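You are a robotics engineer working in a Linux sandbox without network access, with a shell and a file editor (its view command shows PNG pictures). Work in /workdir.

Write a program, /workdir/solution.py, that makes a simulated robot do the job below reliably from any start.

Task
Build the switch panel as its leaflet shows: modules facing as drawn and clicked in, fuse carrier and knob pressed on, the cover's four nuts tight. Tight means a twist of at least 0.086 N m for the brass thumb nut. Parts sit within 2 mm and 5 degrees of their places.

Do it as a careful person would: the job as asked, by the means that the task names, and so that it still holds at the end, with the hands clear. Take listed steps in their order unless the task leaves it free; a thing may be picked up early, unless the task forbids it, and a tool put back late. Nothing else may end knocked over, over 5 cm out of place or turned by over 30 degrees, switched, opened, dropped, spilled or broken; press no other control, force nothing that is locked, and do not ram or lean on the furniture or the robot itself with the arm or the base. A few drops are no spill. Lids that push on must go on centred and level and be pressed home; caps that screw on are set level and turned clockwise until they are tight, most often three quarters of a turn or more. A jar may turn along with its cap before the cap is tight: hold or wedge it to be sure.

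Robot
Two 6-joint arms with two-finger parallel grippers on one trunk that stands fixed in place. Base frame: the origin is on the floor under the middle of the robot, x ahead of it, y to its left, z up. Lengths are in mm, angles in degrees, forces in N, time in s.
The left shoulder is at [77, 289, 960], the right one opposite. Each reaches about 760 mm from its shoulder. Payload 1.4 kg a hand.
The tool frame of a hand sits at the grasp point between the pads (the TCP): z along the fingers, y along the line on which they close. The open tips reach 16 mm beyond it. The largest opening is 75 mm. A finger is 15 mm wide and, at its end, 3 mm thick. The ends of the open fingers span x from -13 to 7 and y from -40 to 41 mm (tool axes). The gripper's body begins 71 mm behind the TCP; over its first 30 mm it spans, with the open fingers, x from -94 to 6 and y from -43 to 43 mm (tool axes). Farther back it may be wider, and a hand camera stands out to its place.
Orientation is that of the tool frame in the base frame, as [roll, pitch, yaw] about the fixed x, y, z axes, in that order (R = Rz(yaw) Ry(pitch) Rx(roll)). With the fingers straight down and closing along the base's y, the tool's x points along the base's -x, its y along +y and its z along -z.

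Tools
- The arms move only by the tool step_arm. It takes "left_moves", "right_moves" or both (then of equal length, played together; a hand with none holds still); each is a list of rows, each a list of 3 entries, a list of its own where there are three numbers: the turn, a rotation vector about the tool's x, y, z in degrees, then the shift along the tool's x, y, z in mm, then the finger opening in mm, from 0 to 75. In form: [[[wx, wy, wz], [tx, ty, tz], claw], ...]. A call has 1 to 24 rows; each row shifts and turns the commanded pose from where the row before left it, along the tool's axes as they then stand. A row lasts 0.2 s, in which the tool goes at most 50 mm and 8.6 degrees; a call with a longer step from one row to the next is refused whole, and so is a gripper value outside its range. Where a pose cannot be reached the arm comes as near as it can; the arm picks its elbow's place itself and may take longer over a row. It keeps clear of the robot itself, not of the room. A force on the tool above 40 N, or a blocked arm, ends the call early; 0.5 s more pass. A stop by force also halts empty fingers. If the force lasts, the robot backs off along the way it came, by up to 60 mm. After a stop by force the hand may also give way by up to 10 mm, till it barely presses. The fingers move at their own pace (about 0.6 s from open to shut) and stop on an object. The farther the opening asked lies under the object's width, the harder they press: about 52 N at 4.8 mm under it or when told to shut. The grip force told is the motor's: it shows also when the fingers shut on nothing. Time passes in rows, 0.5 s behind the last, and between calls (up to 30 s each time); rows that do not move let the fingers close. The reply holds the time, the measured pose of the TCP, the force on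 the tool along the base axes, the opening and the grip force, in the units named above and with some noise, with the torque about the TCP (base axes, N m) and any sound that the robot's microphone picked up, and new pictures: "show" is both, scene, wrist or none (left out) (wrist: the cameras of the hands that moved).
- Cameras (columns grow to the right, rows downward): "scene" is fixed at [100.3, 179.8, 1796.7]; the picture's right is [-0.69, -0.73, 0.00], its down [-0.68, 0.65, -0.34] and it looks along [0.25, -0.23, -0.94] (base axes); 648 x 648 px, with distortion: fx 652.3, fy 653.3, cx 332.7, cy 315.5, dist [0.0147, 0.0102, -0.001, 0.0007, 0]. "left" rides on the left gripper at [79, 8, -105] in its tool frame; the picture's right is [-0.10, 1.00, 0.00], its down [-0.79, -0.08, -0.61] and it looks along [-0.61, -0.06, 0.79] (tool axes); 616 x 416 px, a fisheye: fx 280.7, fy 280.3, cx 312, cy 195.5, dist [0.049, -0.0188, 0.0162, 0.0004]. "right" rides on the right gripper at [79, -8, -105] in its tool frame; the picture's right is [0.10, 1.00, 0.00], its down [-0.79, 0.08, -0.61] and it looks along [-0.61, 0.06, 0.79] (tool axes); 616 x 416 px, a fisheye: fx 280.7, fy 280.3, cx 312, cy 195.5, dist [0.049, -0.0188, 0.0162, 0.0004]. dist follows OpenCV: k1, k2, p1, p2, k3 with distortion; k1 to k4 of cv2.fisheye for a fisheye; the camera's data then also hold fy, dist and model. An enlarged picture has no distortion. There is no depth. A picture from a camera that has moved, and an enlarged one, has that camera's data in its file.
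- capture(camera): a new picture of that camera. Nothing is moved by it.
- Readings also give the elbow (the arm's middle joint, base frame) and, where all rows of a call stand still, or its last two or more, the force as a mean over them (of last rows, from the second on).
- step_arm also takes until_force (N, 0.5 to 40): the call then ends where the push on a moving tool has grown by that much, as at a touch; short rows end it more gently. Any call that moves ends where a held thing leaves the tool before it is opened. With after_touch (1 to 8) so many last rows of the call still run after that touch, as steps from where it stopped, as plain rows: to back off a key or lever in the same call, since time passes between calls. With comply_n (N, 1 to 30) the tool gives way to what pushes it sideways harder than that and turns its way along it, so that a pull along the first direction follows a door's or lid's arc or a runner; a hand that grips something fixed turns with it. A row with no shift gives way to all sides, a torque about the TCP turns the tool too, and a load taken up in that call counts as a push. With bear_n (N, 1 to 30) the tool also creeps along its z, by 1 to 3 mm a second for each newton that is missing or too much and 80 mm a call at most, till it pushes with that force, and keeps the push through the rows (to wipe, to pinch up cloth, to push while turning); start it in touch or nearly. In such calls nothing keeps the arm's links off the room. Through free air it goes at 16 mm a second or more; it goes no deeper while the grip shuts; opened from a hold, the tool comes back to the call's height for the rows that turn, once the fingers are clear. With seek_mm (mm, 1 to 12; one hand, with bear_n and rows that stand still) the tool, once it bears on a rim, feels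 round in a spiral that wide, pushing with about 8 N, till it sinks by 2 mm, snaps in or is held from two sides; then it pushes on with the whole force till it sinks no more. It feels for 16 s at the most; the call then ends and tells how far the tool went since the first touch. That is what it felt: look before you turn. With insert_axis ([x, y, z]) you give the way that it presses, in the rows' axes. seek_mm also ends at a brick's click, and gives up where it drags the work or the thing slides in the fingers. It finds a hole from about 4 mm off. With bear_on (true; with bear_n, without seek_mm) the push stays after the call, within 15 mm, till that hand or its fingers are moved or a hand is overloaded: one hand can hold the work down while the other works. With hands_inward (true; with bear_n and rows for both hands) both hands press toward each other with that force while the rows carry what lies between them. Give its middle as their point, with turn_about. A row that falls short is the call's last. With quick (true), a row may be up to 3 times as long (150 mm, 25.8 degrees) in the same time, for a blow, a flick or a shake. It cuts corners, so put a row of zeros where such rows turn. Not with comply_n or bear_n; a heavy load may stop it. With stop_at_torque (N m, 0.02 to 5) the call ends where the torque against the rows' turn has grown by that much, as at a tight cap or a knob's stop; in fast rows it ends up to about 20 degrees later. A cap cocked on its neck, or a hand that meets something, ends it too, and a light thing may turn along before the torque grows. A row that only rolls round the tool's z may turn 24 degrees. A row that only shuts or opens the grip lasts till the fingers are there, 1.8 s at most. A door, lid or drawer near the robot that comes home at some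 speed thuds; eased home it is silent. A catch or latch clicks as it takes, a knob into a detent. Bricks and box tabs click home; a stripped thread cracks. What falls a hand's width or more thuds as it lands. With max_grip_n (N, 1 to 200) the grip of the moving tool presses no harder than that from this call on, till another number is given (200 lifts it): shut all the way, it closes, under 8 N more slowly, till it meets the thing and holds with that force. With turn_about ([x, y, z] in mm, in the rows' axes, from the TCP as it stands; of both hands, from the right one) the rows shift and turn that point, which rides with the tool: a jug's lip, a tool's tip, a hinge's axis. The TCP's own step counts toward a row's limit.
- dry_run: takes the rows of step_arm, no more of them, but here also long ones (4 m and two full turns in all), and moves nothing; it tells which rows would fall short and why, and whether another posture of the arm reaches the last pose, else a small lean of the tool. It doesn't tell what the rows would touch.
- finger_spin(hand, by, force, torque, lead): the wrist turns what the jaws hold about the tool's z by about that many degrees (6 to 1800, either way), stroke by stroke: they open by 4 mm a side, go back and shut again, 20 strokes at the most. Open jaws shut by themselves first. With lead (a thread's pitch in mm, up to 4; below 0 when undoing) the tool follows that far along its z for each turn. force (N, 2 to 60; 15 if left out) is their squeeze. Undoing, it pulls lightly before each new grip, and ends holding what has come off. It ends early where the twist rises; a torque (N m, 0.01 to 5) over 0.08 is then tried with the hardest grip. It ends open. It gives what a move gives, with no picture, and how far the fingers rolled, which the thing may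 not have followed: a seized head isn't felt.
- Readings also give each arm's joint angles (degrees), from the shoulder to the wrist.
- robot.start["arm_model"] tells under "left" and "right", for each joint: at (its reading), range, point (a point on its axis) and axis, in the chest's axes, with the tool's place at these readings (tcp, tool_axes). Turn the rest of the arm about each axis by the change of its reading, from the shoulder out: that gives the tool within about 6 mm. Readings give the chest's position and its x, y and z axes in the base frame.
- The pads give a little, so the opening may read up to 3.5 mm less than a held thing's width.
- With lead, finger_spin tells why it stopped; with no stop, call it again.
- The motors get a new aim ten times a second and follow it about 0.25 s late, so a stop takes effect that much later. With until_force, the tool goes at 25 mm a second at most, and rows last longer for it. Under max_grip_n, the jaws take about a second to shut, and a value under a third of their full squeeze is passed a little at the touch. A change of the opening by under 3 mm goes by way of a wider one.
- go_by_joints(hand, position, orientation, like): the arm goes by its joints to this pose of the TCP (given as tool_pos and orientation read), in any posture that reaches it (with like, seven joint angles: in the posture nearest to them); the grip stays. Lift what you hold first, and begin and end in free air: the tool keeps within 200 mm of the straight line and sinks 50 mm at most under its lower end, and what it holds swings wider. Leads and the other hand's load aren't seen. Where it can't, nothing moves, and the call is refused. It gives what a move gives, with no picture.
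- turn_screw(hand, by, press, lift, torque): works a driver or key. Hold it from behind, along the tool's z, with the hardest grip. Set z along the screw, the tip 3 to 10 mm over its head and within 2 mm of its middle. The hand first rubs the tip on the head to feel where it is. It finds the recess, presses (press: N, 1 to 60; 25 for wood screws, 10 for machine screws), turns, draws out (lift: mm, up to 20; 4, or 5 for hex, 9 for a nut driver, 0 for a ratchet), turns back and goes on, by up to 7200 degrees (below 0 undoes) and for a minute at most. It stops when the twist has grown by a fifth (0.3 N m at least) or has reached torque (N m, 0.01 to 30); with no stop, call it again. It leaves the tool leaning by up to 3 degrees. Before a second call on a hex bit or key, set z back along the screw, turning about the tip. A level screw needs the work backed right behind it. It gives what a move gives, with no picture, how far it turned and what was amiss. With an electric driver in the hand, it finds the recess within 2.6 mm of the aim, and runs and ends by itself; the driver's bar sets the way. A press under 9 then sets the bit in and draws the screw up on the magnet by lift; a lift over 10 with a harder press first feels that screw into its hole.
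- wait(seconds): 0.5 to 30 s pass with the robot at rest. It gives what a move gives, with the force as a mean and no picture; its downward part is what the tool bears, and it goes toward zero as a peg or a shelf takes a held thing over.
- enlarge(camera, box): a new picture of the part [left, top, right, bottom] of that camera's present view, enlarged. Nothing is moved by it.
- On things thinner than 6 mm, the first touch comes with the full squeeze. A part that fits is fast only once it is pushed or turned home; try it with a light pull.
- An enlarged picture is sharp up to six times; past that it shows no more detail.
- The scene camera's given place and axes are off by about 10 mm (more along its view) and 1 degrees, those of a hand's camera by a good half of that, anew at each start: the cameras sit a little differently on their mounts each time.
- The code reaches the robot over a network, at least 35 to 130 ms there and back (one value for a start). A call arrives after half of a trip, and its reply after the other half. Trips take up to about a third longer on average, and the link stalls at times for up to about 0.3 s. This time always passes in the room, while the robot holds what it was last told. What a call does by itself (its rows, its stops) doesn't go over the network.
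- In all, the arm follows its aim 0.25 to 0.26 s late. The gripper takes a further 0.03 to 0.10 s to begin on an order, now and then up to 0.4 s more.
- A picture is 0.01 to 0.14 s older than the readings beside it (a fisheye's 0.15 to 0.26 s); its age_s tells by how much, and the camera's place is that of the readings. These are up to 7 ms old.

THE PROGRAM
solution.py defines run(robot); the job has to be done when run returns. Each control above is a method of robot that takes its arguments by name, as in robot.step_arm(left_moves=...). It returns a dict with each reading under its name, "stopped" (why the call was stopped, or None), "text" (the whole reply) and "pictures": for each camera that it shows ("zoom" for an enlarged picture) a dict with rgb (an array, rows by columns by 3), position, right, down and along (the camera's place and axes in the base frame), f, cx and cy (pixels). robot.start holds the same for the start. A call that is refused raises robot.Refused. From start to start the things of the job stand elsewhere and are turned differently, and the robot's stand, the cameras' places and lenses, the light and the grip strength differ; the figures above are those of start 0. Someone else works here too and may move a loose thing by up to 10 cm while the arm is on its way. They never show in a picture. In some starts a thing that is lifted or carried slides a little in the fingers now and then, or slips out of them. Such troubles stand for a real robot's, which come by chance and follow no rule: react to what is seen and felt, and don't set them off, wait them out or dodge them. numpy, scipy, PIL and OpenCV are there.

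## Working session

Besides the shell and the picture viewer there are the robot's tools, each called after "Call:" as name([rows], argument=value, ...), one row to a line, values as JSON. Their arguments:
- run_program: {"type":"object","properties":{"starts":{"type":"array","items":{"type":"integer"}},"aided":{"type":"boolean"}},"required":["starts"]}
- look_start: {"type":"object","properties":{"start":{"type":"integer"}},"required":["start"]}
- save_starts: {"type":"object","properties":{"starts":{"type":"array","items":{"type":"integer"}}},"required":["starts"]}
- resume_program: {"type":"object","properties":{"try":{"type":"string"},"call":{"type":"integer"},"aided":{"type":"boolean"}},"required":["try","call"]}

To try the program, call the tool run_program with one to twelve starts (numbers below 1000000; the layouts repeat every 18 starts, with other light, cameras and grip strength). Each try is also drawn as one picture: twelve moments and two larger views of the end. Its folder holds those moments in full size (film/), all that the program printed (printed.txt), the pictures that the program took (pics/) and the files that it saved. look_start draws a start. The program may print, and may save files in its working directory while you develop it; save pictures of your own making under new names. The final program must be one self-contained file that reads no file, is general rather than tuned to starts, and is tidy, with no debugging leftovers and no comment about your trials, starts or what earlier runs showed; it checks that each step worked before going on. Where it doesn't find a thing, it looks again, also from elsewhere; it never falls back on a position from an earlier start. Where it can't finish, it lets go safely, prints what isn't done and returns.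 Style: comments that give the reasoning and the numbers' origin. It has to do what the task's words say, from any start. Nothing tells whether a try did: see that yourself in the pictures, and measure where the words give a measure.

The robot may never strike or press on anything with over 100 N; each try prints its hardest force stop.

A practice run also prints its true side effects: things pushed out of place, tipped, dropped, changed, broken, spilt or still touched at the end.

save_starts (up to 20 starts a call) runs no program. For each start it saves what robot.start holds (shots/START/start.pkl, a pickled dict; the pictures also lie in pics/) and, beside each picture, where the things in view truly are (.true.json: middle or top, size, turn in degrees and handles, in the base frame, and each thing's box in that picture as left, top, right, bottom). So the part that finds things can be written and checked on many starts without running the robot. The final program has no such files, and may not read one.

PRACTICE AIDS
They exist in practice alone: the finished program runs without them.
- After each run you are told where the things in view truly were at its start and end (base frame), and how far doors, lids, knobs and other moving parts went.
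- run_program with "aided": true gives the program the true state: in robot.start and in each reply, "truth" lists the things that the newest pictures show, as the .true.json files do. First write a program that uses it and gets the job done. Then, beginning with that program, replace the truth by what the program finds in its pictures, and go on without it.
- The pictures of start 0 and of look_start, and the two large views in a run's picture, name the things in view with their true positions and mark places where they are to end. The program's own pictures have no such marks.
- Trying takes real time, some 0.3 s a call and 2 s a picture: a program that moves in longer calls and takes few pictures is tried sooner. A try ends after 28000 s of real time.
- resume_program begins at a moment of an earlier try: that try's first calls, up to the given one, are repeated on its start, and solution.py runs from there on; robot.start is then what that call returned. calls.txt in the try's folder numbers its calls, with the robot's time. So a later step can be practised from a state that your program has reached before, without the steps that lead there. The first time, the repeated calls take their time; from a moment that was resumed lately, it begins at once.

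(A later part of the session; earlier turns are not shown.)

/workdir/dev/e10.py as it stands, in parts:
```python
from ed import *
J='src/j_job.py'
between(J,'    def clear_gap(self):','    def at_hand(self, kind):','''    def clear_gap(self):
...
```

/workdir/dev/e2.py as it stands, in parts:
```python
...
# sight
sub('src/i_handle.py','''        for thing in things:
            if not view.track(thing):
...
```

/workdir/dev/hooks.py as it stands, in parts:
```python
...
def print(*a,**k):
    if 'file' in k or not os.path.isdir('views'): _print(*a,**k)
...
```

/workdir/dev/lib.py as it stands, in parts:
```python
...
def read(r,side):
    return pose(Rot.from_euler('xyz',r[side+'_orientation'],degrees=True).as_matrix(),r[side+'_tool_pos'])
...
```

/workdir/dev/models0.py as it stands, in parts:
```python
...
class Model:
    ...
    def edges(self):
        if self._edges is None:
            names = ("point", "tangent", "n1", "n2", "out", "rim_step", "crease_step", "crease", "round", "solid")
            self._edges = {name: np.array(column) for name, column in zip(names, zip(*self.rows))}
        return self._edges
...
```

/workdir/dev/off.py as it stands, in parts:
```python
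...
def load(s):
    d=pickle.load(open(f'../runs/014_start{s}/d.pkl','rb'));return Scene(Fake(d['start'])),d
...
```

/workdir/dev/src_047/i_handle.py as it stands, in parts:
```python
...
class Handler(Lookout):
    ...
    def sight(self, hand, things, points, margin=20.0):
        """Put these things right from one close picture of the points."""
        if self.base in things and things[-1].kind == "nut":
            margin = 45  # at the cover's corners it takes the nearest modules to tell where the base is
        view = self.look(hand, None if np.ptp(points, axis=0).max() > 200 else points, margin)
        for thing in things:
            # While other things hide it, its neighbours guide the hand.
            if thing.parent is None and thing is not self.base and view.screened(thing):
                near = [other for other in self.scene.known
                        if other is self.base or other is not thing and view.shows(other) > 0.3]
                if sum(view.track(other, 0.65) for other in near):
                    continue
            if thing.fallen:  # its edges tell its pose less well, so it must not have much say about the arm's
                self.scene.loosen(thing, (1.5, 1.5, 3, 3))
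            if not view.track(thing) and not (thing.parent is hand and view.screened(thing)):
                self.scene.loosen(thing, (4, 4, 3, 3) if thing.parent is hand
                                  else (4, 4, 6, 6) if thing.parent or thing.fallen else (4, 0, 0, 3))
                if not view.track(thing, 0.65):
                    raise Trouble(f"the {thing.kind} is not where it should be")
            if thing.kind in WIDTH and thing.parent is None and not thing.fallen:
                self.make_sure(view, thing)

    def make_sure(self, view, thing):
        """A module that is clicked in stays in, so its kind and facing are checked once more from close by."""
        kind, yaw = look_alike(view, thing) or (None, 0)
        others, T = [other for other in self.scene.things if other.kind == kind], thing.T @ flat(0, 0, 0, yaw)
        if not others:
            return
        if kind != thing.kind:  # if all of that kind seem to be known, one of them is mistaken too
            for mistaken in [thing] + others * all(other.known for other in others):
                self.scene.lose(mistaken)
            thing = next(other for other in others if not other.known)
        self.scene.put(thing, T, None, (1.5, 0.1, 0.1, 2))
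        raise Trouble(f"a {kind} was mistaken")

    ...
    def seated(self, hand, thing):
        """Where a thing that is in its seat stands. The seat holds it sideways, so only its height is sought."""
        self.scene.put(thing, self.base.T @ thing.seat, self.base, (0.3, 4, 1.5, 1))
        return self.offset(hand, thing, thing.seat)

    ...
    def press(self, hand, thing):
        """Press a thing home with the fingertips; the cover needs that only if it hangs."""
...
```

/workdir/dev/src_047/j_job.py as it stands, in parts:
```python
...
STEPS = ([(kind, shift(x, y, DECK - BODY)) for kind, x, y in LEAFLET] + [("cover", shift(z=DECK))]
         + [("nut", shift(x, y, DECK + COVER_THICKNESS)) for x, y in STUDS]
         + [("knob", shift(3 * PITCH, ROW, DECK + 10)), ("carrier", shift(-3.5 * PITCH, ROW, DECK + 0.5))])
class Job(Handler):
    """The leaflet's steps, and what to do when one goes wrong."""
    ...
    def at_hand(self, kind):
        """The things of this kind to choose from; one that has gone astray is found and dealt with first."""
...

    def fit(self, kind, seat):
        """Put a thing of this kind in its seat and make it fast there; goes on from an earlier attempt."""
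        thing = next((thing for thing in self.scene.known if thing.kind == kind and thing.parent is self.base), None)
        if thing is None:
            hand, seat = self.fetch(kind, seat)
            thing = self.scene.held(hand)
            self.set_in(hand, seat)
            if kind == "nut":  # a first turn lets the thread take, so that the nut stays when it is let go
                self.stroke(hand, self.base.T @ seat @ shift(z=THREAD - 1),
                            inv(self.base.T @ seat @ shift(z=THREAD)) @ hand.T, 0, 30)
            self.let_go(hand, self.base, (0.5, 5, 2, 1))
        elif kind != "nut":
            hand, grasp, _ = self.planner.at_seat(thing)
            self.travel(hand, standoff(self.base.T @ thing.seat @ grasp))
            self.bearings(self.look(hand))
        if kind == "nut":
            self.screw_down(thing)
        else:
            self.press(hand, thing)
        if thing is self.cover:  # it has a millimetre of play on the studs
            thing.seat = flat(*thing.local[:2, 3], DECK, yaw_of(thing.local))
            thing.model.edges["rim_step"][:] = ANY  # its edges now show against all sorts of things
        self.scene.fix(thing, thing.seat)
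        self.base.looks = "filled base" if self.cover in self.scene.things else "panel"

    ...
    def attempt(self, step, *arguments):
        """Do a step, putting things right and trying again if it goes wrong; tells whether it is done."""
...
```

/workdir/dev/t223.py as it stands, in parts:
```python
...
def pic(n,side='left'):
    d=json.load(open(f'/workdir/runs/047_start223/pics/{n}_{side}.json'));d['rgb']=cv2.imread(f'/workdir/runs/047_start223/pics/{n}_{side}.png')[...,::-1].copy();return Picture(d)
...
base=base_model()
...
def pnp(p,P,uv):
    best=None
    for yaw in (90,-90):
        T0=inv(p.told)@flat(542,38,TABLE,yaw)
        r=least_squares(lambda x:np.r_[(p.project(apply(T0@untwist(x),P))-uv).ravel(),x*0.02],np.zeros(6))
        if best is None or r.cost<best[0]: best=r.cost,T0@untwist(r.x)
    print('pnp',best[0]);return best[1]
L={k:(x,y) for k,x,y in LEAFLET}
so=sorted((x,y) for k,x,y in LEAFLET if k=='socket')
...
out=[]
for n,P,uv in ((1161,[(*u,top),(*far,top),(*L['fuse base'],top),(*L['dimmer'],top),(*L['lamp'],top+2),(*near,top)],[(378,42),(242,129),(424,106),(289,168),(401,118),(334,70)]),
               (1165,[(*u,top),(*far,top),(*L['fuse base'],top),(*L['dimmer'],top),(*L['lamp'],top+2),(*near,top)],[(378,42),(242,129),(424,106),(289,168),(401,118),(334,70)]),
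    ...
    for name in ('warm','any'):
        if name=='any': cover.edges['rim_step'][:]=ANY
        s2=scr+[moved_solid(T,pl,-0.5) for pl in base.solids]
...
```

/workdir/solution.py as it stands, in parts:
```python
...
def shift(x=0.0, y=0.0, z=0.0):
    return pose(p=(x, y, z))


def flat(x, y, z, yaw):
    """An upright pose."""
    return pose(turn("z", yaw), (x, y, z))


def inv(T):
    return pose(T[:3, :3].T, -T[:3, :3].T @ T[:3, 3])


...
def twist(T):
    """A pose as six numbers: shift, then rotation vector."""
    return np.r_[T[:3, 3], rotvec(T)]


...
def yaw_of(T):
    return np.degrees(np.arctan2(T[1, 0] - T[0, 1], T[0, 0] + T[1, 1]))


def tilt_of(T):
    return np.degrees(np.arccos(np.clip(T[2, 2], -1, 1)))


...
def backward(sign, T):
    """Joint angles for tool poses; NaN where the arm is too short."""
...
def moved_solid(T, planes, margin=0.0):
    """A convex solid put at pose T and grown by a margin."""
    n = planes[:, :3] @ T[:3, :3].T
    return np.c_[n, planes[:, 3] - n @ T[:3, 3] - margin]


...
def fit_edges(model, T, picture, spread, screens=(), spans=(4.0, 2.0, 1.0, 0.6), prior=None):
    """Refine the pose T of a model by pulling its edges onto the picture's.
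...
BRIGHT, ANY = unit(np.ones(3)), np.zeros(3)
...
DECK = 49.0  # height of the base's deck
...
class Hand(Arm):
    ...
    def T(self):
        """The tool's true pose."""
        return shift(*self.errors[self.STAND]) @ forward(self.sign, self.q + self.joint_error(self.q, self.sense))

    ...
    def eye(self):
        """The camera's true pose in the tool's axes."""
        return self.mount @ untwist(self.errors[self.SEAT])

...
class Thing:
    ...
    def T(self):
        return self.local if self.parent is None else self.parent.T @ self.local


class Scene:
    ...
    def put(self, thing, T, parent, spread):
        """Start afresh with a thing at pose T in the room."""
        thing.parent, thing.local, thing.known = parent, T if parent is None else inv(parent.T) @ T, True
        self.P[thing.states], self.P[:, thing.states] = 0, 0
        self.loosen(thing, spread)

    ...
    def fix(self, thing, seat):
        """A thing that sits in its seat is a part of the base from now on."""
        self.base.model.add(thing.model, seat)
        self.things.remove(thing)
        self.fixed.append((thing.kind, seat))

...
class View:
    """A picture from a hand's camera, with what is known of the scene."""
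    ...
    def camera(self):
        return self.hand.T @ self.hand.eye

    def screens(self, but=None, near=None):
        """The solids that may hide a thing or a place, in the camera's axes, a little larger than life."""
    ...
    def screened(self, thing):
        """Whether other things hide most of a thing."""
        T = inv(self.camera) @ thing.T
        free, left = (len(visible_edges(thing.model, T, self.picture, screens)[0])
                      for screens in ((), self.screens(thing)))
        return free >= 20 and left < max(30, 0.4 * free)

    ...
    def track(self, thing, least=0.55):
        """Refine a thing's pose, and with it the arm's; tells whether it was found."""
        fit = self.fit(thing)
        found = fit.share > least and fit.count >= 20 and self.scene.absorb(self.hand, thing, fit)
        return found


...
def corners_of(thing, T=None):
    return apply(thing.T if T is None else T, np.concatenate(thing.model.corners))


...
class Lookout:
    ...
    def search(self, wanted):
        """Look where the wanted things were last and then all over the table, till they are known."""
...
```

View /workdir/dev/v/b.png

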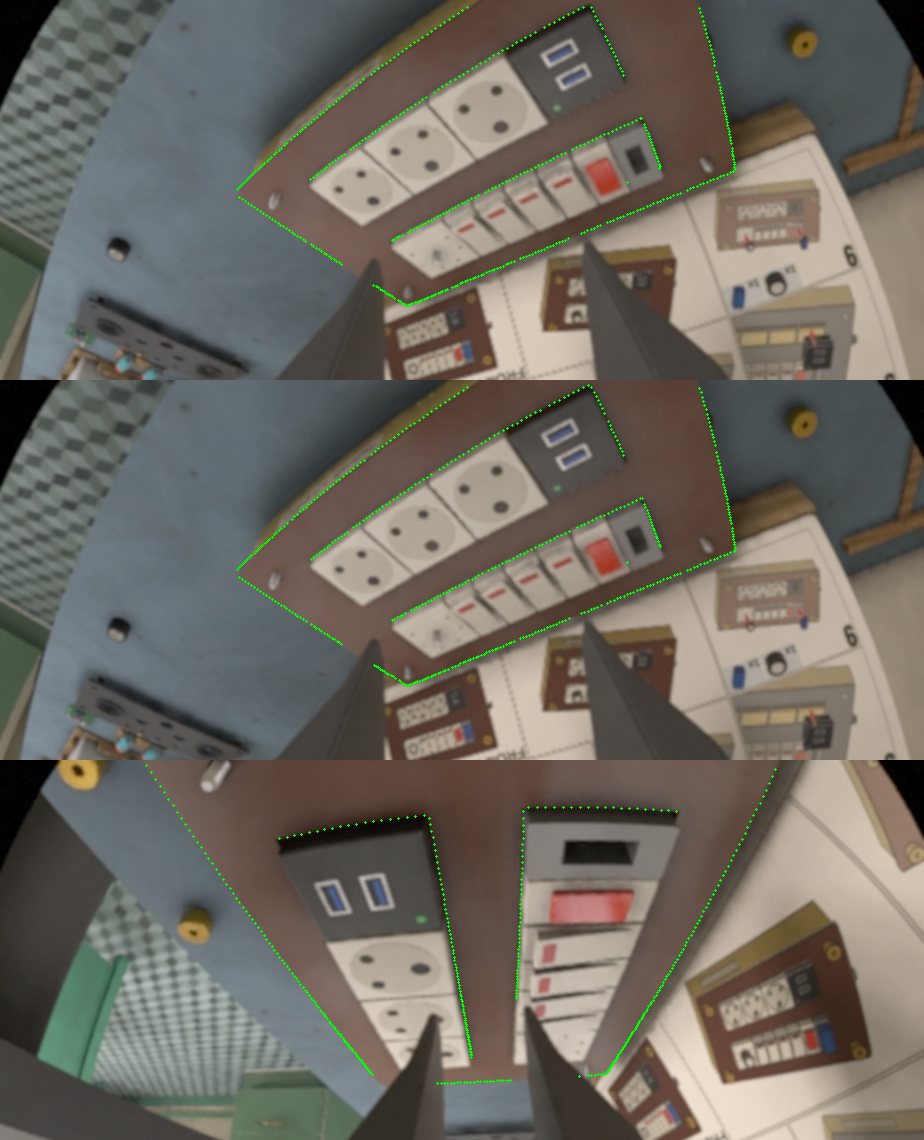

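```bash
cd /workdir/dev; python3 - <<'E'
import re
p='src/i_handle.py';s=open(p).read()
old="            if not view.track(thing) and not (thing.parent is hand and view.screened(thing)):\n"
assert old in s
s=s.replace(old,"            if not (view.track(thing) or self.outlined(view, thing) or thing.parent is hand and view.screened(thing)):\n")
old="    def make_sure(self, view, thing):\n"
s=s.replace(old,'''    def outlined(self, view, thing):
        """A second try for the cover over the base: in warm light it looks hardly warmer than the leaflet and
        the modules, so any step in colour counts as its edge. More of its outline has to show in return."""
        if thing is not self.cover or thing.parent is None:
            return False
        steps = thing.model.edges["rim_step"]
        before, steps[:] = steps.copy(), ANY
        found = view.track(thing, 0.7)
        if not found:
            steps[:] = before
        return found

'''+old)
open(p,'w').write(s)
p='src/j_job.py';s=open(p).read()
old='''    def fit(self, kind, seat):
        """Put a thing of this kind in its seat and make it fast there; goes on from an earlier attempt."""
'''
assert old in s
s=s.replace(old,'''    def find_cover(self, seat):
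        """A cover that was lost over the base may have dropped onto its studs, and then only has to go home."""
        off = inv(self.base.T @ seat) @ self.at_hand("cover")[0].T
        half_turns = 180 * round(yaw_of(off) / 180)
        if np.linalg.norm(off[:2, 3]) < 4 and abs(yaw_of(off) - half_turns) < 2 and tilt_of(off) < 4:
            self.scene.put(self.cover, self.cover.T, self.base, (0.5, 5, 2, 1))
            self.cover.seat = seat @ flat(0, 0, 0, half_turns)

'''+old+'''        if kind == "cover" and self.cover.lost and not self.cover.known:
            self.find_cover(seat)
''')
open(p,'w').write(s)
E
python3 build.py final; python3 lint.py; diff final_047.py ../solution.py
cat > t223b.py <<'E'
exec(open('/workdir/dev/t223.py').read().split("out=[]")[0])
import pickle,glob
class R:
    Refused=RuntimeError
    start=pickle.load(open(sorted(glob.glob('/workdir/shots/*/start.pkl'))[0],'rb'))
def data(n):
    d=json.load(open(f'/workdir/runs/047_start223/pics/{n}_left.json'));d['rgb']=cv2.imread(f'/workdir/runs/047_start223/pics/{n}_left.png')[...,::-1].copy();return d
A=([(*u,top),(*far,top),(*L['fuse base'],top),(*L['dimmer'],top),(*L['lamp'],top+2),(*near,top)],[(378,42),(242,129),(424,106),(289,168),(401,118),(334,70)])
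B=([(*u,top),(*L['fuse base'],top),(*L['lamp'],top+2),(*near,top),(*so[1],top)],[(235,91),(400,62),(394,98),(252,138),(266,174)])
for n,(P,uv),w in ((1153,B,30),(1165,A,75),(1169,A,75)):
    job=Job(R());h=job.left;p=pic(n);T=pnp(p,np.array(P,float),np.array(uv,float))
    for k,s in STEPS[:11]: job.scene.fix(next(t for t in job.scene.things if t.kind==k),s)
    h.q=backward(h.sign,p.told@inv(h.mount));h.width=w
    v=View(job.scene,h,data(n))
    for _ in range(3): T=fit_edges(base,T,p,(5,5,5,3,3,3),v.screens(near=np.zeros(3))+[moved_solid(T@shift(z=DECK),pl,-0.5) for pl in job.cover.model.solids]).T
    job.scene.put(job.base,v.camera@T,None,(1,1,.5,.5))
    job.look=lambda hand,*a:View(job.scene,hand,data(n))
    if n==1169:
        job.scene.put(job.cover,job.base.T@flat(1,1,DECK+2,180.5),None,(1,1,1,1));job.cover.lost=True
        job.find_cover(shift(z=DECK));print('adopted',job.cover.parent is job.base,yaw_of(job.cover.seat))
    else: job.cover.seat=shift(z=DECK)
    off=job.seated(h,job.cover)
    print(n,twist(off).round(1),(corners_of(job.cover,off)[:,2]-corners_of(job.cover,np.eye(4))[:,2]).max().round(1),'any' if not job.cover.model.edges['rim_step'].any() else 'warm')
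    job.press(h,job.cover);print('home')
E
python3 t223b.py
```

```text
final 2568 lines
unused const SAG
undefined []
lines 2568 >120 0 >130 0 >140 0
2095c2095
<             if not view.track(thing) and not (thing.parent is hand and view.screened(thing)):
---
>             if not (view.track(thing) or self.outlined(view, thing) or thing.parent is hand and view.screened(thing)):
2102a2103,2114
>     def outlined(self, view, thing):
>         """A second try for the cover over the base: in warm light it looks hardly warmer than the leaflet and
>         the modules, so any step in colour counts as its edge. More of its outline has to show in return."""
>         if thing is not self.cover or thing.parent is None:
>             return False
>         steps = thing.model.edges["rim_step"]
>         before, steps[:] = steps.copy(), ANY
>         found = view.track(thing, 0.7)
>         if not found:
>             steps[:] = before
>         return found
> 
2381a2394,2401
>     def find_cover(self, seat):
>         """A cover that was lost over the base may have dropped onto its studs, and then only has to go home."""
>         off = inv(self.base.T @ seat) @ self.at_hand("cover")[0].T
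>         half_turns = 180 * round(yaw_of(off) / 180)
>         if np.linalg.norm(off[:2, 3]) < 4 and abs(yaw_of(off) - half_turns) < 2 and tilt_of(off) < 4:
>             self.scene.put(self.cover, self.cover.T, self.base, (0.5, 5, 2, 1))
>             self.cover.seat = seat @ flat(0, 0, 0, half_turns)
> 
2383a2404,2405
>         if kind == "cover" and self.cover.lost and not self.cover.known:
>             self.find_cover(seat)
[(-119.0, -66.0), (119.0, 66.0), (119.0, -66.0), (-119.0, 66.0)] 49.0 [('fuse base', -78.75, 37.0), ('lamp', -56.25, 37.0), ('rocker', -33.75, 37.0), ('rocker', -11.25, 37.0), ('rocker', 11.25, 37.0), ('rocker', 33.75, 37.0), ('dimmer', 67.5, 37.0), ('usb', -67.5, -37.0), ('socket', -22.5, -37.0), ('socket', 22.5, -37.0), ('socket', 67.5, -37.0)] 740.0
pnp 10.431398586811298
1153 [ 0.3  0.3 -0.8  0.3  0.2  0. ] 0.3 warm
home
pnp 27.909617960931087
1165 [-0.2 -0.3 -0.3 -0.5  0.6  0.3] 2.1 any
home
pnp 27.90226609180685
adopted True -180.0
1169 [ 0.2  0.3 -0.4  0.5 -0.7  0.3] 2.1 any
home
```

```bash
cd /workdir/dev; python3 - <<'E'
p='src/j_job.py';s=open(p).read()
s=s.replace('''        off = inv(self.base.T @ seat) @ self.at_hand("cover")[0].T
''','''        self.search([self.cover])
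        off = inv(self.base.T @ seat) @ self.cover.T
''')
open(p,'w').write(s)
E
python3 build.py final; python3 lint.py; grep -n "SAG" ../solution.py; cat ../runs/047_start233/printed.txt; python3 - <<'E'
L=[l.split() for l in open('/workdir/runs/047_start233/calls.txt')]
n=[l[3] for l in L]
# go_by_joints straight after a stop, followed by a lift
for i in range(2,len(n)-4):
    if n[i]=='go_by_joints' and n[i+1]=='step_arm' and n[i+2]=='step_arm' and n[i+3]=='step_arm': print(L[i], n[i-6:i+6])
E
```

```text
final 2569 lines
unused const SAG
undefined []
lines 2569 >120 0 >130 0 >140 0
757:    OFFSET, WANDER, SLACK, SAG, STAND, SEAT = (slice(a, b) for a, b in itertools.pairwise((0, 6, 12, 18, 24, 27, 33)))
Trouble: the left arm was stopped: stopped in row 9 (left hand): the force on the tool passed its limit at 46 N (the readings are from after the stop); the commanded pose is now the measured one
Trouble: the right hand does not come to rest where it should
The panel is built.
['1666', '2486.1', 's', 'go_by_joints'] ['step_arm', 'go_by_joints', 'wait', 'enlarge', 'step_arm', 'step_arm', 'go_by_joints', 'step_arm', 'step_arm', 'step_arm', 'go_by_joints', 'wait']
```

```bash
cd /workdir/dev; sed -i 's/job.cover.lost=True$/job.cover.lost=True;job.room.corner=np.array([200.,480.]) if getattr(job.room,"corner",None) is None else job.room.corner/' t223b.py; python3 t223b.py | tail -4; cp ../solution.py final_048.py; rm -rf src_048; cp -r src src_048
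```

```text
pnp 27.90226609180685
adopted True -180.0
1169 [ 0.2  0.3 -0.4  0.5 -0.7  0.3] 2.1 any
home
```

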